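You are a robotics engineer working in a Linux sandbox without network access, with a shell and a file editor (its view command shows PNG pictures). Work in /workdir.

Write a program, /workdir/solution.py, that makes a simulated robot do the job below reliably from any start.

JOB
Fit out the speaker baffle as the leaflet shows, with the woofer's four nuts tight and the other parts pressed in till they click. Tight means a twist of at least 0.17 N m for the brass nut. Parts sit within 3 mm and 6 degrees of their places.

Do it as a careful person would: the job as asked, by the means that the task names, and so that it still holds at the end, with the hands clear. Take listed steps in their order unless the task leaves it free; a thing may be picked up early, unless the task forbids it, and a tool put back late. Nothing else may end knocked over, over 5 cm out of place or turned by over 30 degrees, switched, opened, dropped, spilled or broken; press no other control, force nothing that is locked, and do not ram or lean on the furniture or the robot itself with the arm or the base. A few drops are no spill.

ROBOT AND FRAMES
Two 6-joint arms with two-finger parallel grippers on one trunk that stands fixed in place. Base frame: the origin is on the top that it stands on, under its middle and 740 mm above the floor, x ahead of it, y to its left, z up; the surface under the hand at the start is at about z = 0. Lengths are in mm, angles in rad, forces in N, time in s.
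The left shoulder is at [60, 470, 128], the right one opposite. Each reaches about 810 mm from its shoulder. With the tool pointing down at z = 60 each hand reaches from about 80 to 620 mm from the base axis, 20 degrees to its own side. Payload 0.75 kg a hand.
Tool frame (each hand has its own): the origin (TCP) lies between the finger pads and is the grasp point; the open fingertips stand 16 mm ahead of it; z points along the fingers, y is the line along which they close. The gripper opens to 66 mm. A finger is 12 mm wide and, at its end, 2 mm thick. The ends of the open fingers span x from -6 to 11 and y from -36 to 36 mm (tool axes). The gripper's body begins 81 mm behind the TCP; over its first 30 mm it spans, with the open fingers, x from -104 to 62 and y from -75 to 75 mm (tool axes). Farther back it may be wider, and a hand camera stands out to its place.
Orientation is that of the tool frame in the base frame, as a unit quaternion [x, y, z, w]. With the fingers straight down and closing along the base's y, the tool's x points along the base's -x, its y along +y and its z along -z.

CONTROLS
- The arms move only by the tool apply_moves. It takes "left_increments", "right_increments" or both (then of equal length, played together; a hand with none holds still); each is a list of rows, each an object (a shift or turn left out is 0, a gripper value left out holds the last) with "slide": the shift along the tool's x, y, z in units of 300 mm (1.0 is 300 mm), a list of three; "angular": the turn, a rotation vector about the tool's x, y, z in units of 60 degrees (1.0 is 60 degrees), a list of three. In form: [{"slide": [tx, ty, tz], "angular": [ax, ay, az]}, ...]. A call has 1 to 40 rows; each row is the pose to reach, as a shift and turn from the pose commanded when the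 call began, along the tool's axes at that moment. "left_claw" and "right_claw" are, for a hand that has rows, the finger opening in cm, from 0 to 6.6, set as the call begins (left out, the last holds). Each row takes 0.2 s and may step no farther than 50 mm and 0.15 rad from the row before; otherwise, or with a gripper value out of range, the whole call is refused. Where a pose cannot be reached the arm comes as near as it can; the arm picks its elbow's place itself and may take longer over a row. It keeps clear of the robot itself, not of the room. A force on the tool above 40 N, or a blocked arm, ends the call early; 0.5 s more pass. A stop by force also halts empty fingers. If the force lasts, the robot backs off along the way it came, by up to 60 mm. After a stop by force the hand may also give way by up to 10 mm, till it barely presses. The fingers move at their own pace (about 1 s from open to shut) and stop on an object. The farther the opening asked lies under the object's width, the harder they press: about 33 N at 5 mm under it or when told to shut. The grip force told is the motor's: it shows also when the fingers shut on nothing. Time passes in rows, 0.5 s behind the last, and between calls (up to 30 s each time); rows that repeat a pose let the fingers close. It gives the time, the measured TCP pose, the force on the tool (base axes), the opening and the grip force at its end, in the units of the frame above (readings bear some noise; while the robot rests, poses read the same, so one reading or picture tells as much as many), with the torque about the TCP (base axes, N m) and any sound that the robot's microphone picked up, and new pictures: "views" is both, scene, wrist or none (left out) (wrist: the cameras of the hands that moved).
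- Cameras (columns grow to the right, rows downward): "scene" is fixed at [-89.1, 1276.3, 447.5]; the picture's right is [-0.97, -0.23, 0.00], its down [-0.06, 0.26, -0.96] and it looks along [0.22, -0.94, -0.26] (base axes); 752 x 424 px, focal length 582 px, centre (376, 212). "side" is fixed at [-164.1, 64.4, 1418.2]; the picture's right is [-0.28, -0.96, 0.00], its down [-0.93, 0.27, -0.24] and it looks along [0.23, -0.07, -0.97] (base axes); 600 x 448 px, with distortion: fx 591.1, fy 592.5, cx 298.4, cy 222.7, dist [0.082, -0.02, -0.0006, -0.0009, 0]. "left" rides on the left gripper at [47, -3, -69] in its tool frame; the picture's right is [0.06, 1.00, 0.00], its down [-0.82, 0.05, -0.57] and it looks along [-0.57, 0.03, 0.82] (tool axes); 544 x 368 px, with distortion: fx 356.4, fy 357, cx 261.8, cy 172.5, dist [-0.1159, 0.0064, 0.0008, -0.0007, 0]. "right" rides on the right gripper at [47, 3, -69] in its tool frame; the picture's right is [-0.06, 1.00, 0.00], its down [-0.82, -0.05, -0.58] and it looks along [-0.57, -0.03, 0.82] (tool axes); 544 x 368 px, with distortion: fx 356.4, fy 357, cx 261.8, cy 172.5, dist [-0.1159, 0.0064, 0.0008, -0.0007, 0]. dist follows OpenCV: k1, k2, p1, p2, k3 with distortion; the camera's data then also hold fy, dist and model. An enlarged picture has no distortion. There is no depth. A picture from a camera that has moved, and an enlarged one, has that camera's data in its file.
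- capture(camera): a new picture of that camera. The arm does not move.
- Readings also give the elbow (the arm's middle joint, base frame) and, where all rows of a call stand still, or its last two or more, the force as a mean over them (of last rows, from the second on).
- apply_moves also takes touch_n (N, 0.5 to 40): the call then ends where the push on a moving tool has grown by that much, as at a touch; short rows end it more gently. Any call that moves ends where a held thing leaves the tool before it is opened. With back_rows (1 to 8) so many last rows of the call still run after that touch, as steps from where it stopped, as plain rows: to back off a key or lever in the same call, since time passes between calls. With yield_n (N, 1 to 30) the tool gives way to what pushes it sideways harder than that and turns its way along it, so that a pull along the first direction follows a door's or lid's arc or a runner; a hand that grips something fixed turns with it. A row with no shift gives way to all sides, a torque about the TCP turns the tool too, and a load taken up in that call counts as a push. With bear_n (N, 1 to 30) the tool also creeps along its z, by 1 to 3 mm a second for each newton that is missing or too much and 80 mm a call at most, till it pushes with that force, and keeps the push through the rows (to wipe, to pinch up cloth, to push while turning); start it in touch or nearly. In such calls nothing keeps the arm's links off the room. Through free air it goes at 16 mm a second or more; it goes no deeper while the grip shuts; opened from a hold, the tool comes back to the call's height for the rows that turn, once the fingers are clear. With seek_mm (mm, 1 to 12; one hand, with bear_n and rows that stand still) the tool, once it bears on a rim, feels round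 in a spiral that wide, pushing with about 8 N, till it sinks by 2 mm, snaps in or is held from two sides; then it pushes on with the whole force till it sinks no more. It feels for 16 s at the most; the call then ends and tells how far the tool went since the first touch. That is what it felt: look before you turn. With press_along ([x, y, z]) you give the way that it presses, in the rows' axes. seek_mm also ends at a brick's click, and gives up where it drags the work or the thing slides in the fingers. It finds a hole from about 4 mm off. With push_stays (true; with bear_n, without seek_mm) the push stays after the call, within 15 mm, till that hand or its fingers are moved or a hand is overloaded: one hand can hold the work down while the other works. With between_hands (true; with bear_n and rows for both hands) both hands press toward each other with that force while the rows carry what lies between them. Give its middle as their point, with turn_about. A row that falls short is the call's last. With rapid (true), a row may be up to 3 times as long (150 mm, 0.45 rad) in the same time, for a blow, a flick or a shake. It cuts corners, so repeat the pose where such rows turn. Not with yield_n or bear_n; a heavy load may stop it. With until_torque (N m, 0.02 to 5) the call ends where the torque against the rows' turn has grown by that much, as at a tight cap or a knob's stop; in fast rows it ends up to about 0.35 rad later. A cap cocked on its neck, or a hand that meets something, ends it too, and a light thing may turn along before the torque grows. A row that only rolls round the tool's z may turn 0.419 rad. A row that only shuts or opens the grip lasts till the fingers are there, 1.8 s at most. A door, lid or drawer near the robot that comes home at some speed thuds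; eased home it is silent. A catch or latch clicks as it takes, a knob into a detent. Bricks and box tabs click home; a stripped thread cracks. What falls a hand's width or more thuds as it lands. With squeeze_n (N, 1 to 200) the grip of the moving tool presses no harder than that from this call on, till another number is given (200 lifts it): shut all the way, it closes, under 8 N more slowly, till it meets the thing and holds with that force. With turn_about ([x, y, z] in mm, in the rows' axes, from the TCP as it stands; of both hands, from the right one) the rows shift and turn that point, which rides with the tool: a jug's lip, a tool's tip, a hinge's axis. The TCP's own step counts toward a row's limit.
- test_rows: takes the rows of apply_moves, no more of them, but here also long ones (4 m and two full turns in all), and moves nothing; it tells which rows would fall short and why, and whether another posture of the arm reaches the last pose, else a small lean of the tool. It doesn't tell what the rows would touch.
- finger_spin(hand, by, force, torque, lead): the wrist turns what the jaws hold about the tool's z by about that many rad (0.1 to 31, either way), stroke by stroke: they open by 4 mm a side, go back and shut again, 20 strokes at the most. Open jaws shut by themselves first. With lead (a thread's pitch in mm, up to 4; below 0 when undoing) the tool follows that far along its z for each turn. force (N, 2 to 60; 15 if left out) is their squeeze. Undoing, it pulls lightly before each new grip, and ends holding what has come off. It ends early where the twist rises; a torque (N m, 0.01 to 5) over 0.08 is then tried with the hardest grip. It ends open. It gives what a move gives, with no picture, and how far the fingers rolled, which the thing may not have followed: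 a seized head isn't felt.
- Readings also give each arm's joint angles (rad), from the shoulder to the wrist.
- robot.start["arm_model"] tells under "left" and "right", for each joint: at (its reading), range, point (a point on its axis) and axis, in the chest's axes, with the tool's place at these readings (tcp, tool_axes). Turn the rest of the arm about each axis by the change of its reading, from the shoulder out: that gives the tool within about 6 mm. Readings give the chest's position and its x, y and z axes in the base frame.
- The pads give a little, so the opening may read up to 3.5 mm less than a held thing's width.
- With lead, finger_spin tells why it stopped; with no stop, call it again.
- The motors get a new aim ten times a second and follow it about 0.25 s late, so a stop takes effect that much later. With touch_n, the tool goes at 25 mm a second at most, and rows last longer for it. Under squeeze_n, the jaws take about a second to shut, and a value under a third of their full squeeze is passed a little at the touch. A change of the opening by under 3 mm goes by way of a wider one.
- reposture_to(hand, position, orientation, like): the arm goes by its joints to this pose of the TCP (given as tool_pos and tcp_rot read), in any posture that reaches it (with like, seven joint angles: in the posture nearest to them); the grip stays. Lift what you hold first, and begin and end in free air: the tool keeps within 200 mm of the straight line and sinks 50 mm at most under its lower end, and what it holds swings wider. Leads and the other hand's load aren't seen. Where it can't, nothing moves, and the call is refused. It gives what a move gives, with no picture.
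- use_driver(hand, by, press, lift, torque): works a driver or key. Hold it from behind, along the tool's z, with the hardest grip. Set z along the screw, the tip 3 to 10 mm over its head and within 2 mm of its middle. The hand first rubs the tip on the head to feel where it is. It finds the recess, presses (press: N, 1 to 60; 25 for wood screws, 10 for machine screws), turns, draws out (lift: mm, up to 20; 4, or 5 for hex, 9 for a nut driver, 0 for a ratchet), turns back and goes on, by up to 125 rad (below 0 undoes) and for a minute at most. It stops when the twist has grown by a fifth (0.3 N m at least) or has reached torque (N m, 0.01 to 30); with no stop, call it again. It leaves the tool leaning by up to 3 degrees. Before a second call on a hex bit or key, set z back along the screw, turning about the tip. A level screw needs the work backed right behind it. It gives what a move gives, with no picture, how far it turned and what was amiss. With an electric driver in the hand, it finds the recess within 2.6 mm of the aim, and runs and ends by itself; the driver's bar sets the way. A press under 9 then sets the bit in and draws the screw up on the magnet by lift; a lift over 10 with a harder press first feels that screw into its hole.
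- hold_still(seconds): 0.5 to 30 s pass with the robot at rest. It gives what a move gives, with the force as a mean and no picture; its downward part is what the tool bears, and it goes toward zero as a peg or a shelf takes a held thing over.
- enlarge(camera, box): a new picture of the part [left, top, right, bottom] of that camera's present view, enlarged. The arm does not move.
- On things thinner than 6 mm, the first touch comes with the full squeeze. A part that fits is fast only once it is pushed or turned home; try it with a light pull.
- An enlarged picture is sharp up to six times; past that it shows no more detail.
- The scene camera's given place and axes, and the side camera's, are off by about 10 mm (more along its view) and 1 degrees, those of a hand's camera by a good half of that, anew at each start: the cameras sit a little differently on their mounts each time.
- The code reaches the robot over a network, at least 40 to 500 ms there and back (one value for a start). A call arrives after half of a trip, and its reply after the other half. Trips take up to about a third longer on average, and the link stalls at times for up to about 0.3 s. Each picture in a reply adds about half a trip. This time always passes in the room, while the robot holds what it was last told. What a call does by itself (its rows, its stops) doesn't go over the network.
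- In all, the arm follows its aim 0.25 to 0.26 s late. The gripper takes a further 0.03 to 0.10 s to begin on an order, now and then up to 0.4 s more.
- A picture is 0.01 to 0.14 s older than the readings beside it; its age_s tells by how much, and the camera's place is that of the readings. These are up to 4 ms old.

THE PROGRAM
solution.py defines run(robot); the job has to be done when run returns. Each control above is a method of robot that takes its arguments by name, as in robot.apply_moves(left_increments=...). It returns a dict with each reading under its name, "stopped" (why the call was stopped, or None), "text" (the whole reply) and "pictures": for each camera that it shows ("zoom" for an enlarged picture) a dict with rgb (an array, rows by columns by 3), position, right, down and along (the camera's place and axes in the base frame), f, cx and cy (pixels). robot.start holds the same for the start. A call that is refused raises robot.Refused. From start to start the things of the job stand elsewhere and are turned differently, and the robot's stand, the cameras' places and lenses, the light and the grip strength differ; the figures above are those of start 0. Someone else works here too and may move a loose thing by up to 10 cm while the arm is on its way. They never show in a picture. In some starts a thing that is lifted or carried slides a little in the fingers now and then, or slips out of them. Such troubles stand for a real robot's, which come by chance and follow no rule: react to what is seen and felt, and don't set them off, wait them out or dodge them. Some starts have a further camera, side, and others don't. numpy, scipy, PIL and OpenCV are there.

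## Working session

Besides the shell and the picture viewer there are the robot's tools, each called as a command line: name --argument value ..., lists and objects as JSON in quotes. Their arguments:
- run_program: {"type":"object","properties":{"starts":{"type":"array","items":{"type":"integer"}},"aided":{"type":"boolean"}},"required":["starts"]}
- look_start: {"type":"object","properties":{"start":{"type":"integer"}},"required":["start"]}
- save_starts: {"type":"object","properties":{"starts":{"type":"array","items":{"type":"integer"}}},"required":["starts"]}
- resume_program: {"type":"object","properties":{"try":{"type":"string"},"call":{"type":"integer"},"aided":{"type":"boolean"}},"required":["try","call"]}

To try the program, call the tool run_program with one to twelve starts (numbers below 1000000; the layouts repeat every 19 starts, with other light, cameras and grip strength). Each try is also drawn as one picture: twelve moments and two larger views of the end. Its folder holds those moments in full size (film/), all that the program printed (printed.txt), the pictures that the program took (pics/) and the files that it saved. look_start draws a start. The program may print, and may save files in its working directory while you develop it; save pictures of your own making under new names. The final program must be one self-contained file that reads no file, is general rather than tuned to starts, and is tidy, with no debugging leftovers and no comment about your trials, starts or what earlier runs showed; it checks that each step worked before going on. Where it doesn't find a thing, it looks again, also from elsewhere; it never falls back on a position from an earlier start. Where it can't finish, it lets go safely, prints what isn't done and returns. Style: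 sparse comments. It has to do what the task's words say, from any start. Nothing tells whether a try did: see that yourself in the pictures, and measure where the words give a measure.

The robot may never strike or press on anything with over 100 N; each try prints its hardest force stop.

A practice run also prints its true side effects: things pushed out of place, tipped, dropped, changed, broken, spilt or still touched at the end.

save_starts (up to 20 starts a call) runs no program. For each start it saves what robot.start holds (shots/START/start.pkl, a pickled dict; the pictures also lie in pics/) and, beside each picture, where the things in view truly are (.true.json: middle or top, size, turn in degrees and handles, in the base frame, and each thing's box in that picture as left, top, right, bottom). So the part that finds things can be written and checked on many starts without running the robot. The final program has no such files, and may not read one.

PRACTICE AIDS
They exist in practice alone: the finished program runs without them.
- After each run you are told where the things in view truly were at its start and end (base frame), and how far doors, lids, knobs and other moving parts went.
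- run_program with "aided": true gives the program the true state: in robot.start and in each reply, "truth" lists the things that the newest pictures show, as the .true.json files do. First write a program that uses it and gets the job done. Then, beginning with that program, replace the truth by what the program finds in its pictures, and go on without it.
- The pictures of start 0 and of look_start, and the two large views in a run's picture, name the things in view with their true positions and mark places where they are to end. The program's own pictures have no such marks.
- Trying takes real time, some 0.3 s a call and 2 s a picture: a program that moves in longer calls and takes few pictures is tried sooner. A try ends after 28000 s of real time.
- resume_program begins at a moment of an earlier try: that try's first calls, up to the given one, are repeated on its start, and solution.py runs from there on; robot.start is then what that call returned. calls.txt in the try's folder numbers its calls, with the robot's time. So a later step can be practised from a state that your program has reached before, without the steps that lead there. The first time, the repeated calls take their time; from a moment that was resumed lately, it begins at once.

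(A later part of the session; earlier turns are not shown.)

```bash
cd /workdir; sed -n 170,225p src/f_arm.py; cat src/h_plan.py src/i_hands.py
```

```text
        return reply

    def play(self, path, rest=0, bear=None, **args):
        """Runs through joint readings, leading each joint by its dead band; in touch, it bears down with that force more."""
        start, q, lag, aims = self.q, self.q, np.clip(self.lag, -self.SLACK, self.SLACK), []
        for goal in path:
            moves = np.abs(goal - q) > 0.0008
            lag, q = np.where(moves, np.sign(goal - q) * self.SLACK, lag), np.where(moves, goal, q)
            aims.append(q + lag + self.strain(bear or 0))
        reply = self.command(aims + aims[-1:] * rest, **args)
        if reply['stopped']:
            raise Setback('the %s hand was stopped' % self.side)
        if 'out of reach' in reply['text']:
            if norm(self.tool.p - self.tool_at(q).p) > 4:
                raise Setback('the %s hand fell short' % self.side)
        elif bear is None:
            self.lag = np.where(np.abs(self.q - start) > 0.0025, lag, np.clip(self.lag, -self.SLACK, self.SLACK))

    def joints(self, tool):
        q = self.solve(tool)
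        if q is None:
            raise Setback('the %s hand cannot reach there' % self.side)
        return q

    def route(self, start, goal, stride):
        """Joint readings along a straight line."""
        step = goal.minus(start)
        n = math.ceil(max(norm(step[:3]) / stride, norm(step[3:]) / 0.1, 1))
        return [self.joints(start.nudged(step * i / n)) for i in range(1, n + 1)]

    def follow(self, path, rest=1, **args):
        steps = []
        for a, b in zip([self.q] + path, path):
            step = self.linkage.forward(b).minus(self.linkage.forward(a))
            n = math.ceil(max(norm(step[:3]) / 40, norm(step[3:]) / 0.125, 1))
            steps += [a + (b - a) * i / n for i in range(1, n + 1)]
        for i in range(0, len(steps), 32):
            self.play(steps[i:i + 32], rest if i + 32 >= len(steps) else 0, **args)

    def line(self, goal, stride=20, **args):
        self.follow(self.route(self.tool, goal, stride), **args)

    def settle(self, goal, within=1.2, upright=0.5):
        """Corrects the pose till it is near the goal, and tells how near."""
        for tries_left in range(4, -1, -1):
            miss = goal.minus(self.tool)
            gap = norm(miss[:3] * (1, 1, upright))
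            if not tries_left or self.borne > 12 or (gap < within and norm(miss[3:]) < 0.012):
                return gap
            self.line(goal, 8)

    def bulk(self):
        """Points of the gripper and its load, in the tool's frame."""
        points = gripper_points(OPEN)
        return np.vstack([points, self.held @ self.load.kind.shape.points[::3]]) if self.load else points



Pick = namedtuple('Pick', 'cost arm grasp width opening lean')
Plan = namedtuple('Plan', 'cost arm grasp width opening goal final')


def cheapest(plans):
    return min((plan for plan in plans if plan.cost < math.inf), key=lambda plan: plan.cost, default=None)


def toppled(grasp, lean):
    """The orientation of a part laid on its side so that this grasp comes from above."""
    return spin(grasp.R[:, 1] * -np.sign(lean) * math.pi / 2)


class Planner:
    """Chooses the arm and grasp for a part, and whether it goes straight to its slot or is first set down."""

    LEANS = (0, -12, 12, -24, 24, -40, 40, -50, 50, -65, 65, -90, 90, -128, 128, -140, 140, 180)

    def __init__(self, bench, arms):
        self.bench, self.arms, self.failed = bench, arms, []

    def effort(self, arm, tool, opening, skip):
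        """How awkward that pose of the tool is."""
        if tool.axis[2] > -0.45 or (room := self.bench.clearance(arm, tool, opening, skip)) < 0.5:
            return math.inf
        pinch, overload = self.bench.pinch(tool), arm.overload(tool, skip)
        if pinch > 25 or overload > 20 or self.bench.clearance(arm, tool.shifted(UP * 15 - tool.axis * 35), opening, skip) < 0.5:
            return math.inf
        q, leeway = arm.solve(tool), self.bench.leeway(tool @ gripper_points(min(opening, OPEN))).min()
        repeats = sum(norm(tool.minus(other) * (1, 1, 1, 60, 60, 60)) < 25 for other in self.failed)
        return (3 / min(room, 8) + np.interp(pinch, (-7, 3, 25), (0, 4, 6)) + np.interp(overload, (-45, 0, 20), (0, 2.2, 7))
                + max(20 - leeway, 0) / 15 + 1.5 * repeats + 0.2 * abs(q[5]) + 0.3 * abs(q[3]) + 0.45 / (q[2] - arm.linkage.crank) ** 2)

    def lifted(self, part, grasp, width):
        """The grasp, raised till the open fingertips clear what the part lies on."""
        lowest = min((part.pose @ grasp @ finger_points(width + 14, side, [0]))[:, 2].min() for side in (-1, 1))
        return grasp.shifted(part.pose.R[2] * max(0, part.bounds(0)[:, 2].min() + 2 - lowest))

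    def grasp(self, part, turn, width, lean):
        """The tool's pose in the part's frame."""
        kind, R = part.kind, aim(turn * DEG, lean * DEG)
        if abs(lean) <= 24:
            bite = min(kind.height - kind.tips - abs(lean) * 0.1, 24) / 2
            return Pose(R, UP * (kind.tips + abs(lean) * 0.1 + bite) - R @ vec(2, 0, TIP - bite))
        middle = UP * (kind.height * 1.2 + kind.tips) / 2.2
        grasp = Pose(R, middle - R @ vec(3, 0, TIP - min(kind.height * 0.35, 9)))
        return self.lifted(part, self.lifted(Thing(kind, Pose(toppled(grasp, lean))), grasp, width), width)

    def grasps(self, part):
        """Grasps, each with the jaws' width and its lean: across the part's axis, by its ends if it lies on its side,
        and by the crossover board's large socket, which serves only to move that board."""
        kind, axis = part.kind, part.pose.axis
        for (turn, width), lean in itertools.product(kind.grips, self.LEANS):
            slope = abs(part.pose.R[2] @ aim(turn * DEG)[:, 1])
            if slope < (0.55 if abs(lean) <= 24 else 0.3) and (width != 12 or abs(lean) <= 12):
                yield self.grasp(part, turn, width, lean), width, lean
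        if abs(axis[2]) < 0.3 and kind.height < 45:
            for side, lean in itertools.product((-1, 1), (0, -20, 20)):
                R = aim(math.atan2(axis[1], axis[0]) + side * math.pi / 2, lean * DEG)
                grasp = part.pose.inv() @ Pose(R, part.middle - R @ vec(3, 0, TIP - 4))
                yield self.lifted(part, grasp, kind.height), kind.height, 90
        if kind is CROSSOVER:
            for R in (aim(-math.pi / 2), aim(math.pi / 2)):
                yield Pose(R, vec(0, -19, PLATE + 1.5) - R @ vec(4, 0, TIP)), 28.2, 30

    def picks(self, part):
        """The best pick of each family that leads to the same choice of placings."""
        picks, best = [], {}
        for (grasp, width, lean), arm in itertools.product(self.grasps(part), self.arms):
            shifts = (0, -10, 10) if part.kind is RESISTOR and width < 40 else (0,)
            for shift, gap in itertools.product(shifts, (14, 7)):
                tool = part.pose @ grasp.shifted(EX * shift)
                effort = self.effort(arm, tool, width + gap, part)
                cost = (effort + min(abs(lean), 36) / 15 + abs(tool.R[2, 1]) * (1 if abs(lean) <= 24 else 4)
                        + (width == 40) + 1.5 * (gap < 14) + 0.15 * abs(shift))
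                picks.append(Pick(cost, arm, grasp.shifted(EX * shift), width, width + gap, lean))
                if effort < 2 or not arm.reaches(tool):
                    break
        for pick in sorted(picks, key=lambda pick: pick.cost):
            tool, turn = part.pose @ pick.grasp, math.atan2(pick.grasp.R[1, 1], pick.grasp.R[0, 1]) + 0.01
            family = pick.arm, pick.lean, pick.width, round(turn % part.kind.period / DEG) if part.kind.period else 0
            if pick.cost < math.inf and family not in best and (self.bench.pinch(tool) < -15 or pick.arm.admits(tool)):
                best[family] = pick
        return list(best.values())

    def placing(self, pick, part, goals, frame=None):
        """The best of these goals for a part held so; they are final if they are given in a carrier's frame."""
        efforts = [self.effort(pick.arm, (frame or Pose()) @ goal @ pick.grasp, pick.width + 10, part) for goal in goals]
        return Plan(pick.cost + min(efforts), *pick[1:5], goals[np.argmin(efforts)], frame is not None)

    def fitting(self, pick, part, slot):
        turns = np.arange(0, 2 * math.pi - 0.01, part.kind.period or 15 * DEG)
        return self.placing(pick, part, [slot.place @ flat(0, 0, 0, turn) for turn in turns], self.bench.carrier(slot).pose)

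    def direct(self, part, slot, picks):
        plans = [self.fitting(pick, part, slot) for pick in picks if abs(pick.lean) <= (12 if part.kind is NUT else 24)]
        return cheapest(plans)

    def plan(self, part, slot):
        picks = self.picks(part)
        direct = self.direct(part, slot, picks)
        if direct and direct.cost < 4.5:
            return direct
        ease = {arm: min(self.fitting(Pick(abs(lean) / 15, arm, self.grasp(part, turn, width, lean), width, OPEN, lean), part, slot).cost
                         for turn, width in part.kind.grips[:2] for lean in ((0,) if part.kind is NUT else (0, -12, 12)))
                for arm in self.arms}
        finisher = min(ease, key=ease.get)
        relay = self.relay(part, picks, finisher, self.bench.carrier(slot).pose @ slot.place.p)
        if direct and (not relay or direct.cost < relay.cost + ease[finisher]):
            return direct
        if not relay:
            raise Setback('there is no way to grasp the %s' % part.kind.name)
        return relay

    def relay(self, part, picks, finisher, target):
        """Stands the part up, or else lays it down, within reach of the arm that is to fit it."""
        kind, plans = part.kind, []
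        spots = sorted(self.bench.spots(part, finisher), key=lambda spot: norm(spot - part.middle) + 0.7 * norm(spot - target)
                       + 2 * max(0, spot[0] - target[0] + 60) + 3 * max(0, finisher.span(spot) - 480))
        for standing in (True, False):
            if any(plan.cost < 7 for plan in plans):
                break
            for pick in [pick for pick in picks if (abs(pick.lean) <= 50) == standing][:4]:
                tipped = np.eye(3) if standing else part.pose.R if abs(pick.grasp.R[2, 1]) > 0.9 else toppled(pick.grasp, pick.lean)
                near = [spot for spot in spots if 200 < pick.arm.span(spot) < 560][:120]
                for rank, spot in enumerate(near[::len(near) // 15 + 1]):
                    goals = [resting(kind, spin(UP * yaw) @ tipped, *spot) for yaw in np.arange(12) * 30 * DEG]
                    goals = [goal for goal in goals if self.bench.takes(part, goal) and (standing or self.raisable(pick.arm, part, goal))]
                    if goals:
                        plan = self.placing(pick, part, goals)
                        plans.append(plan._replace(cost=plan.cost + 0.1 * rank + 2.5 * (not standing)))
                        if plan.cost < pick.cost + 1.4:
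                            break
        return cheapest(plans)

    def raisable(self, arm, part, pose):
        """Whether a part laid down like this can be stood up from there."""
        laid = Thing(part.kind, untwisted(part.kind, pose))
        tools = [(laid.pose @ self.grasp(laid, turn, width, -50), width) for turn, width in part.kind.grips]
        return any(abs(tool.R[2, 1]) < 0.12 and self.effort(arm, tool, width + 14, part) < 3.5 for tool, width in tools)

    def touch(self, part, point, opening):
        """The arm and the upright pose that best bring the fingertips to a point of a fitted part."""
        turns = [turn * DEG for turn, width in part.kind.grips if width == part.kind.grips[0][1]]
        tools = [part.pose @ Pose(aim(turn), point - aim(turn) @ vec(4, 0, TIP)) for turn in turns]
        choices = [(self.effort(arm, tool, opening, part), arm, tool) for arm in self.arms for tool in tools]
        cost, arm, tool = min(choices, key=lambda choice: choice[0])
        if cost == math.inf:
            raise Setback('the %s is out of reach' % part.kind.name)
        return arm, tool


Shot = namedtuple('Shot', 'arm q picture')


class Hands:
    """Brings one hand at a time over the bench, to work or to look."""

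    def __init__(self, arms, bench):
        self.arms, self.bench, self.out = arms, bench, list(arms)

    def travel(self, arm, goal, **args):
        """Goes there by the straightest and lowest way that has room."""
        step = goal.minus(arm.tool)
        if norm(step[:2]) < 25 and norm(step[3:]) < 0.2:
            return arm.line(goal, rest=2, **args)
        best, path = -math.inf, None
        for bow, level in itertools.product((0, 70, -70, 140), range(85 if self.bench.parts else 165, 246, 40)):
            with contextlib.suppress(Setback):
                up, across, down = arm.crossing(goal, level, bow)
                room = min(min(self.bench.room(tool @ arm.bulk(), arm.load), 25 - arm.overload(tool, arm.load))
                           for tool in map(arm.tool_at, across))
                if room > best + 2:
                    best, path = room, up + across + down
            if best > 14:
                break
        if best < 0:
            raise Setback('the %s hand has no way there' % arm.side)
        arm.follow(path, rest=2, **args)

    def park(self, arm):
        self.travel(arm, Pose(aim(0, 20 * DEG), arm.linkage.shoulder * (1, 0.93, 0) + (210, 0, 250)), claw=OPEN)
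        self.out.remove(arm)

    def go(self, arm, goal, **args):
        for other in [other for other in self.out if other is not arm]:
            self.park(other)
        self.out = [arm]
        self.travel(arm, goal, **args)

    def shoot(self, arm, tools):
        """Takes a picture from each pose, the nearest first."""
        tools, shots = list(tools), []
        while tools:
            tool = min(tools, key=lambda tool: np.abs((arm.solve(tool) - arm.q) * (1.5, 1, 1, 1, 1, 1)).max())
            tools.remove(tool)
            with contextlib.suppress(Setback):
                self.go(arm, tool, claw=OPEN)
                shots.append(Shot(arm, arm.q, arm.picture()))
        return shots

    def stations(self, arm, heights):
        """Poses from which the hand's camera looks down on the bench."""
        for heading, radius, roll, lean, z in itertools.product(
                np.arange(-135, 136, 15) * DEG, range(140, 541, 80), (0, 90, -90, 150, -150), (10, 28), heights):
            R = aim(heading + roll * DEG, lean * DEG)
            eye = arm.linkage.shoulder * (1, 1, 0) + (radius * math.cos(heading), radius * math.sin(heading), z)
            tool = Pose(R, eye - R @ arm.eye.p)
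            if eye[0] > 60 and self.bench.clearance(arm, tool) > 25:
                yield tool

    def coverage(self, points, times, heights):
        """For each arm, poses that together show each point so many times."""
        choices, seen, ease = [], [], []
        for arm in self.arms:
            view = arm.view(arm.lens, opening=OPEN)
            view.blind = cv2.dilate(view.blind, np.ones((41, 41)))
            for tool in self.stations(arm, heights):
                view.pose = tool @ arm.eye
                rays = view.pose.p - points
                choices.append((arm, tool))
                seen.append(view.sees(view.pixels(points), 22) & (np.hypot(*rays[:, :2].T) < 0.8 * rays[:, 2]))
                ease.append(1 / (1 + 0.25 * abs(arm.solve(tool)[5])))
        seen, ease, need = np.array(seen, np.float32), np.array(ease), np.full(len(points), float(times))
        chosen = {arm: [] for arm in self.arms}
        while (gain := seen @ need ** 2 * ease).max() > 0.012 * len(points):
            arm, tool = choices[gain.argmax()]
            chosen[arm].append(tool)
            need = np.maximum(need - seen[gain.argmax()], 0)
            ease *= [other is not arm or norm(pose.minus(tool) * (1, 1, 1, 60, 60, 60)) > 70 for other, pose in choices]
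        return chosen

    def circle(self, arm, point):
        """Four poses that show the point from postures as unlike as can be."""
        tools = [arm.viewpoint(point, aim(yaw * DEG, lean * DEG), distance)
                 for yaw, lean, distance in itertools.product(range(0, 360, 30), (-25, -5, 15, 35), (240, 320, 400))]
        postures = [(tool, arm.solve(tool)) for tool in tools if arm.lowest(tool) > 125 and self.bench.clearance(arm, tool) > 30]
        postures = sorted([p for p in postures if abs(p[1][5]) < 2.2], key=lambda p: norm(p[0].p - point))[:60]
        chosen = sorted(postures, key=lambda p: norm(p[1] - arm.q))[:1]
        for _ in range(3 if chosen else 0):
            chosen.append(max(postures, key=lambda p: min(norm((p[1] - q) * (2, 2, 2, 1, 1, 0.5)) for _, q in chosen)))
        return [tool for tool, _ in chosen]

    def outlook(self, arm, thing, like=None):
        """The best pose for a close look at a part, one that shows an end of it; like is the orientation to keep near."""
        distance = 125 + 1.5 * thing.kind.size
        choices = [aim(yaw * DEG, lean * DEG) for yaw, lean in itertools.product(range(-180, 180, 20), range(-36, 37, 12))]
        found = []
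        for R, far in itertools.product(choices + ([] if like is None else [like]), (0, 70)):
            tool = arm.viewpoint(thing.middle, R, distance + far, 12 * DEG)
            steep = angle_between(tool @ arm.eye.p - thing.middle, UP)
            if steep < 50 * DEG and arm.reaches(tool):
                turn = abs(arm.solve(tool)[5]) * 0.2 if like is None else norm(rotvec_of(R @ like.T)) * 0.5
                found.append((abs(steep - 20 * DEG) + turn + far / 100 + 5 * max(0, 0.5 - thing.facing(tool @ arm.eye.p)), tool))
        tools = (tool for _, tool in sorted(found, key=lambda f: f[0]))
        return next((tool for tool in tools if self.bench.clearance(arm, tool) > 12 and self.bench.pinch(tool) < -8), None)
```

```bash
cd /workdir; cat src/j_scout.py src/l_job.py
```

```text
def distinct(poses, count, angle=0.3):
    """The first few poses that are turned unlike each other."""
    chosen = []
    for pose in poses:
        if len(chosen) < count and all(norm(pose.minus(other)[3:]) > angle for other in chosen):
            chosen.append(pose)
    return chosen


class Mosaic:
    """Views of the bench laid over each other, without the things that are known."""

    CELL, HALF = 3, 210

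    def __init__(self, views, bench):
        self.views, self.centre = views, bench.board.pose.p + UP * 22
        steps = np.arange(-self.HALF, self.HALF + 1) * self.CELL
        self.grid = self.centre + np.stack(np.broadcast_arrays(steps, steps[:, None], 0), -1)
        self.allowed = bench.holds(self.grid.reshape(-1, 3)).reshape(self.grid.shape[:2])
        self.layers, self.masks = [], []
        for view in views:
            colours, seen = view.plan(np.log(view.rgb.astype(np.float32) + 12), self.centre, self.HALF, self.CELL)
            slant = np.linalg.norm((self.grid - view.pose.p)[..., :2], axis=2) / (view.pose.p[2] - 22)
            seen = cv2.erode(np.float32(seen & (slant < 1.2) & self.allowed), np.ones((3, 3)))
            free = np.dstack([seen] * 3)
            usual = cv2.blur(colours * free, (45, 45)) / (cv2.blur(free, (45, 45)) + 1e-4)
            gx, gy = cv2.Sobel(colours, -1, 1, 0) / 8, cv2.Sobel(colours, -1, 0, 1) / 8
            scale = (gx * gx + gy * gy).sum(2) + 0.015
            layer = np.dstack([colours - usual, (gy * gy - gx * gx).sum(2) / scale, -2 * (gx * gy).sum(2) / scale, seen])
            self.layers.append((seen > 0, (layer * np.exp(-2 * slant ** 2)[..., None])[seen > 0].astype(np.float16)))
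            self.masks.append(np.uint8(seen))
        for x, y, r, z0, z1 in bench.fixtures.rods:
            self.hide(np.vstack([vec(x, y, z) + COMPASS * (r + 5) for z in (z0, min(z1, 170))]))
        for box in bench.tubs.blocks:
            self.hide(bench.board.pose @ np.array(list(itertools.product(*zip(box[:3], box[3:])))))
        self.hide(bench.leaflet.pose @ np.array([(x, -4, z) for x in (-214, 214) for z in (0, 200)]))

    def hide(self, points):
        for view, mask in zip(self.views, self.masks):
            hull = cv2.convexHull((cast(points, view.pose.p, self.centre) / self.CELL + self.HALF).round().astype(np.int32))
            cv2.fillConvexPoly(mask, hull, 0)
            cv2.polylines(mask, [hull], True, 0, 3)

    def leads(self, kind):
        """Places that have that kind's colour and outline; the likeliest first."""
        total = np.zeros((*self.allowed.shape, 6), np.float32)
        for (seen, layer), mask in zip(self.layers, self.masks):
            total[seen] += layer * mask[seen][:, None]
        mean = total[..., :5] / (total[..., 5:] + 0.1)
        size, ridges, score = kind.size / self.CELL, cv2.GaussianBlur(mean[..., 3:], (0, 0), 0.6), 0
        for R in attitudes(kind):
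            stencil = stencil_of(kind.rough, resting(kind, R, 0, 0, 0), vec(1, 2, 3000), UP * 22, round(size * 1.3) + 2, self.CELL)
            score = np.maximum(score, sum(cv2.filter2D(ridges[..., i], -1, stencil[..., i]) for i in (0, 1)) / -stencil[..., 2].sum())
        score *= np.clip(cv2.GaussianBlur(mean[..., :3] @ np.float32(kind.tint), (0, 0), size * 0.3) + 0.4, 0, 1) * self.allowed
        peaks = np.argwhere((score == cv2.dilate(score, np.ones((round(size + 5) | 1,) * 2))) & (score > 0.02))
        return sorted(((self.grid[y, x], score[y, x] * 0.15) for y, x in peaks), key=lambda lead: -lead[1])


class Scout:
    """Finds the things on the bench with the hands' cameras."""

    FACE = np.array([(x, y, PANEL) for x in range(-150, 151, 20) for y in range(-85, 86, 17) if math.hypot(x + 82, y) > 56])
    PLAINEST_FIRST = (WOOFER, CROSSOVER, LARGE_COIL, SMALL_COIL, TWEETER, NUT, LARGE_CAPACITOR, RESISTOR, SMALL_CAPACITOR, PORT)

    def __init__(self, hands):
        self.hands, self.arms, self.bench = hands, hands.arms, hands.bench
        self.false_leads, self.dropped = [], False

    def spot_baffle(self, view, near=None):
        """The baffle's pose as this view shows it, or None."""
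        centre = (near @ (UP * PANEL)) if near else view.ground(view.centre - (0, 50), BOARD_TOP + PANEL)[0]
        yaws = near.yaw + np.arange(-9, 10, 3) * DEG if near else np.arange(0, 360, 4) * DEG
        poses = slide([view], BAFFLE, [flat(*centre[:2], BOARD_TOP, yaw) for yaw in yaws], centre, 120 if near else 260, 4)
        fits = [view.fit(self.bench.assembly, pose, (16, 10, 6, 4, 3), trust_of(25, 4)) for pose in poses[:4]]
        fit = max(fits, key=merit)
        red, green, blue = view.colours(fit.pose @ self.FACE).T
        tan = (red - blue > 0.4) & (red > green) & (red - green < 0.55)
        return fit if fit.share > 0.55 and fit.count > 160 and tan.sum() > max(15, len(tan) / 4) else None

    def find_baffle(self):
        shots = [Shot(arm, arm.q, arm.picture()) for arm in self.arms]
        strip = np.array(list(itertools.product(range(160, 441, 20), range(-400, 401, 20), [BOARD_TOP + PANEL])))
        for heights in ((380, 330), (300,), ()):
            fits = [fit for arm, q, picture in shots if (fit := self.spot_baffle(arm.view(picture, q)))]
            if fits:
                pose = max(fits, key=merit).pose
                self.bench.baffle = Thing(BAFFLE, flat(*pose.p[:2], BOARD_TOP, pose.yaw))
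                self.bench.lay_board(flat(*pose.p[:2], 0, -math.pi / 2))
                return
            if heights:
                shots = [shot for arm, tools in self.hands.coverage(strip, 1, heights).items() for shot in self.hands.shoot(arm, tools)]
        raise Setback('the baffle was not found')

    def find_baffle_again(self):
        baffle = self.bench.baffle
        for arm in sorted(self.arms, key=lambda arm: arm not in self.hands.out):
            for tool in self.hands.circle(arm, baffle.pose @ (UP * PANEL)):
                for _, q, picture in self.hands.shoot(arm, [tool]):
                    view = arm.view(picture, q)
                    if fit := self.spot_baffle(view, baffle.pose) or self.spot_baffle(view):
                        x, y, _ = view.ground(view.pixels(fit.pose.p), BOARD_TOP)[0]
                        log(' baffle again', vec(x, y, BOARD_TOP) - baffle.pose.p, fit.share, fit.count, truth(baffle))
                        return self.bench.move_baffle(flat(x, y, BOARD_TOP, fit.pose.yaw))

    def place_of(self, thing, views, reach):
        """The pose of the board or the leaflet, from a guess."""
        poses = [thing.pose.nudged(vec(0, 0, 0, 0, 0, turn * DEG)) for turn in np.arange(-12, 12.1, 1.5)]
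        pose = slide(views, thing.kind, poses, thing.pose.p + UP * 6, reach, 4)[0]
        others = [(BAFFLE.shape, self.bench.baffle.pose)]
        for spans in ((10, 6), (5, 4)):
            fits = [view.fit(thing.kind.alone, pose, spans, trust_of((4, 4, 1), (0.1, 0.1, 0.5)), others) for view in views]
            pose = consensus(pose, fits, trust_of((5, 5, 0.001), (0.001, 0.001, 1)))
        log(thing.kind.name, pose.p, pose.yaw / DEG, sum(fit.share * fit.count for fit in fits) / sum(fit.count for fit in fits))
        return pose if sum((fit.share - 0.45) * fit.count for fit in fits) > 0 else thing.pose

    def match(self, views, kind, point):
        """The part of that kind that best explains the views near a point, and how well."""
        cage = point + COMPASS * (kind.size * 0.7 + 8)
        views = sorted(views, key=lambda view: norm((view.pose.p - point) * (1.6, 1.6, 1)) / (view.sees(view.pixels(cage)).mean() + 0.01) ** 2)
        views = [view for view in views[:3] if view.sees(view.pixels(cage)).mean() > 0.6]
        if not views:
            return None, 0
        poses = [resting(kind, R, *point[:2], self.bench.ground(point)) for R in attitudes(kind) if R[2, 2] > -0.5]
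        poses = slide(views, kind, poses, poses[0] @ (UP * kind.height / 2), 14 + kind.size / 2, 1.5 if kind.size < 40 else 2.5)
        best, others = (None, 0, -math.inf), self.bench.screens(point, [])
        for pose in distinct(poses, 7):
            fits = [view.fit([(kind.rough, Pose())], pose, (6, 4, 3), trust_of(4, 4), others) for view in views]
            share = sum(fit.share * fit.count for fit in fits) / max(sum(fit.count for fit in fits), 1)
            total = sum(merit(fit) for fit in fits)
            if total > best[2] and not all(view.discoloured(kind, fit.pose) for view, fit in zip(views, fits)):
                best = Thing(kind, consensus(pose, fits, trust_of((9, 9, 0.5), (0.3, 0.3, 5)))), share, total
        return best[:2]

    def recognise(self, view, part, reach):
        """The fit of a part near where it is thought to be, whichever way it lies."""
        kind, middle = part.kind, part.middle
        heights = self.bench.ground(middle + COMPASS * (kind.size + 6))
        turns = list(attitudes(kind, 2.5)) if kind.size < 40 else [spin(UP * (part.pose.yaw + turn * DEG)) for turn in range(-6, 7, 3)]
        families = [([resting(kind, R, *middle[:2], ground) for R in turns], 0.4, 1.0) for ground in set(heights)]
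        if np.ptp(heights):
            ledge = unit(np.cross(heights @ COMPASS, UP))
            families.append(([resting(kind, spin(ledge * lean * DEG) @ R, *middle[:2], heights.min())
                              for R in turns if R[2, 2] > -0.5 for lean in range(12 if kind.size < 25 else 6, 37, 6)], 3, 0.9))
        others, rated = self.bench.screens(middle, [part]), []
        for poses, play, odds in families:
            for pose in distinct(slide([view], kind, poses, middle, reach, max(0.8, kind.size / 40)), 10, 0.3 if odds == 1 else 0.08):
                fit = view.fit(kind.alone, pose, (12, 8, 5, 4), trust_of((6, 6, 0.7), (play, play, 8)), others)
                sunk = -BOARD.shape.distance(self.bench.board.pose.inv() @ fit.pose @ kind.shape.points).min()
                rating = merit(fit, 0.5 if kind is RESISTOR else 0.33)
                rated.append((rating * odds * (1 if pose.tilt < 1 else 0.85) * (1 if sunk < 3 else 0.5), fit))
        fit = max(rated, key=lambda r: r[0])[1]
        log(' recognise', kind.name, 'moved', Thing(kind, fit.pose).middle - middle, 'foot', fit.pose.p, 'tilt', fit.pose.tilt / DEG, fit.share, fit.count)
        draw(view, [(kind.alone, fit.pose, others)], 'see' + kind.name)
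        return fit

    def missing(self):
        wanted = [slot.kind for slot in STEPS]
        for part in self.bench.parts:
            wanted.remove(part.kind)
        return wanted

    def identify(self, views, kinds, doubt=0.0):
        """Adds the parts of these kinds that the views show."""
        bench, mosaic = self.bench, Mosaic(views, self.bench)
        for thing in bench.parts + ([] if self.dropped else [bench.baffle]):
            mosaic.hide(thing.pose @ thing.kind.shape.points)
        for kind in [kind for kind in self.PLAINEST_FIRST if kind in kinds]:
            found = []
            for point, score in mosaic.leads(kind)[:kinds.count(kind) + (2 if kind.size > 40 else 6 if kind is PORT else 4)]:
                part, share = self.match(views, kind, point)
                if part and share > 0.38:
                    x, y, _ = bench.board.pose.inv() @ part.middle
                    on_label = x < -260 and abs(y + 113) < kind.size + 4 and (kind is RESISTOR or part.pose.tilt > 1)
                    misled = sum(other is kind and norm(place - part.middle) < 20 for other, place in self.false_leads)
                    found.append((share + 1.5 * score - 0.2 * on_label - 0.25 * misled, part))
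            log(' candidates', kind.name, [(round(m, 2), p.middle.round().tolist(), round(p.pose.tilt / DEG)) for m, p in sorted(found, key=lambda f: -f[0])][:kinds.count(kind) + 2])
            for rating, part in sorted(found, key=lambda f: -f[0]):
                apart = all(other.kind.shape.distance(other.pose.inv() @ part.middle[None])[0] > 3 for other in bench.things)
                if rating > 0.6 + doubt and apart and kind in self.missing():
                    bench.parts.append(part)
                    mosaic.hide(part.pose @ kind.shape.points)

    def sweep(self, points, heights):
        poses = self.hands.coverage(points, 2, heights)
        arms = sorted(self.arms, key=lambda arm: arm not in self.hands.out)
        return [arm.view(picture, q) for arm in arms for _, q, picture in self.hands.shoot(arm, poses[arm])]

    def find_again(self, part):
        """Forgets a part that is not where it should be, and looks around that place."""
        self.bench.parts.remove(part)
        self.false_leads.append((part.kind, part.middle))
        area = self.bench.area(14)
        near = area[np.linalg.norm((area - part.middle)[:, :2], axis=1) < 125]
        if len(near) and (views := self.sweep(near, (300, 340))):
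            self.identify(views, [part.kind], 0.1)

    def find_rest(self, heights):
        """Looks over the whole bench anew."""
        views = self.sweep(self.bench.area(20), heights)
        self.bench.parts = self.bench.fitted
        self.identify(views, self.missing())

    def survey(self):
        """Calibrates the arms on the baffle and finds the things."""
        self.find_baffle()
        baffle, shots, sights = self.bench.baffle, [], []
        for arm, tools in self.hands.coverage(self.bench.area(20), 2, (380, 320)).items():
            own = self.hands.shoot(arm, tools + self.hands.circle(arm, baffle.pose @ vec(-10, 0, PANEL)))
            arm.find_fingers([shot.picture for shot in own] + [arm.lens])
            for _, q, picture in own:
                view = arm.view(picture, q)
                if view.sees(view.pixels(baffle.pose @ self.FACE)).mean() > 0.35 and (fit := self.spot_baffle(view, baffle.pose)):
                    sights.append(sight_of(arm, q, view, fit))
            shots += own
        log('sights', [s.arm.side[0] for s in sights], 'shots', [s.arm.side[0] for s in shots])
        if any(sum(sight.arm is arm for sight in sights) < 2 for arm in self.arms):
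            raise Setback('the baffle was seen too seldom')
        baffle.pose = calibrate(self.arms, sights, baffle.pose)
        views = [arm.view(picture, q) for arm, q, picture in shots]
        self.bench.lay_board(self.place_of(self.bench.board, views, 140))
        self.bench.leaflet.pose = self.place_of(self.bench.leaflet, views, 80)
        self.identify(views, self.missing())


class Job:
    """Works through the leaflet's steps."""

    def __init__(self, robot):
        arms = [Arm(robot, side) for side in ('left', 'right')]
        self.bench = Bench(arms)
        self.hands = Hands(arms, self.bench)
        self.scout = Scout(self.hands)
        self.porter = Porter(self.scout, Planner(self.bench, arms))
        self.fitter = Fitter(self.porter)
        self.placed, self.done, self.silent = [], 0, []
        self.heights = itertools.cycle([(300, 260), (400, 350), (340,)])

    def persist(self, tries, step, *args):
        for tries_left in range(tries - 1, -1, -1):
            try:
                return step(*args)
            except Setback as setback:
                log('SETBACK', setback, now(), last_text())
                self.porter.recover()
                if not tries_left:
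                    raise
                if isinstance(setback, Astray):
                    self.scout.find_baffle_again()

    def place(self, slot):
        """Takes a part to its slot, by way of other places if need be."""
        if not self.bench.loose(slot.kind):
            self.scout.find_rest(next(self.heights))
        target = self.bench.carrier(slot).pose @ slot.place.p
        part = min(self.bench.loose(slot.kind), key=lambda part: norm(part.middle - target), default=None)
        if not part:
            raise Setback('the %s was not found' % slot.kind.name)
        for _ in range(4):
            plan, share = self.porter.prepare(part, slot)
            if plan.final and part.kind in BULKY:
                self.fitter.preview(slot, plan)
            self.porter.pick(part, plan, share)
            if plan.final:
                return self.fit(slot, part, plan)
            self.porter.set_down(plan)
        raise Setback('the %s cannot be brought to its place' % slot.kind.name)

    def fit(self, slot, part, plan):
        clicks, share, height = self.fitter.clicks, 1, 0
        self.fitter.insert(slot, plan)
        with contextlib.suppress(Astray):
            share, height = self.fitter.review(plan.arm, slot, part)
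        if self.fitter.clicks <= clicks and (share < 0.35 or height > 5):
            part.seat = None
            raise Setback('the %s is not in its place' % slot.kind.name)
        return part

    def secure(self):
        """Presses parts again if they lean or while a click is missing: first the latest and what carries it, then the others."""
        clipped = [(slot, part) for slot, part in self.placed[::-1] if slot.kind not in UNCLIPPED]
        carrier = [(slot, part) for slot, part in clipped[1:] if slot.kind is CROSSOVER]
        for slot, part in (clipped[:1] + carrier) * 2 + clipped[1:]:
            if part.askew or self.fitter.clicks + len(self.silent) < len(clipped):
                with contextlib.suppress(Setback):
                    self.persist(2, self.fitter.press, slot, part)
        if self.fitter.clicks + len(self.silent) < len(clipped):
            self.silent.append(clipped[0][1].kind.name)

    def work(self):
        self.persist(3, self.scout.survey)
        if self.scout.missing():
            self.scout.find_rest(next(self.heights))
        log('surveyed', now(), 'missing', [kind.name for kind in self.scout.missing()], survey_report(self))
        for slot in STEPS:
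            part = self.persist(10, self.place, slot)
            self.placed.append((slot, part))
            if slot.kind is NUT:
                self.persist(4, self.fitter.screw, slot, part)
            self.secure()
            self.done += 1
            log('DONE', slot.kind.name, 'clicks', self.fitter.clicks, now())

    def stand_clear(self):
        for arm in list(self.hands.out):
            with contextlib.suppress(Setback):
                self.persist(2, self.hands.park, arm)


def run(robot):
    job = Job(robot)
    try:
        job.work()
    except Setback as setback:
        print('Stopped, because %s. Not done: %s.' % (setback, ', '.join(slot.kind.name for slot in STEPS[job.done:])))
    job.stand_clear()
    if job.silent:
        print('No click was heard from: %s.' % ', '.join(job.silent))
    elif job.done == len(STEPS):
        print('The baffle is fitted out.')
```

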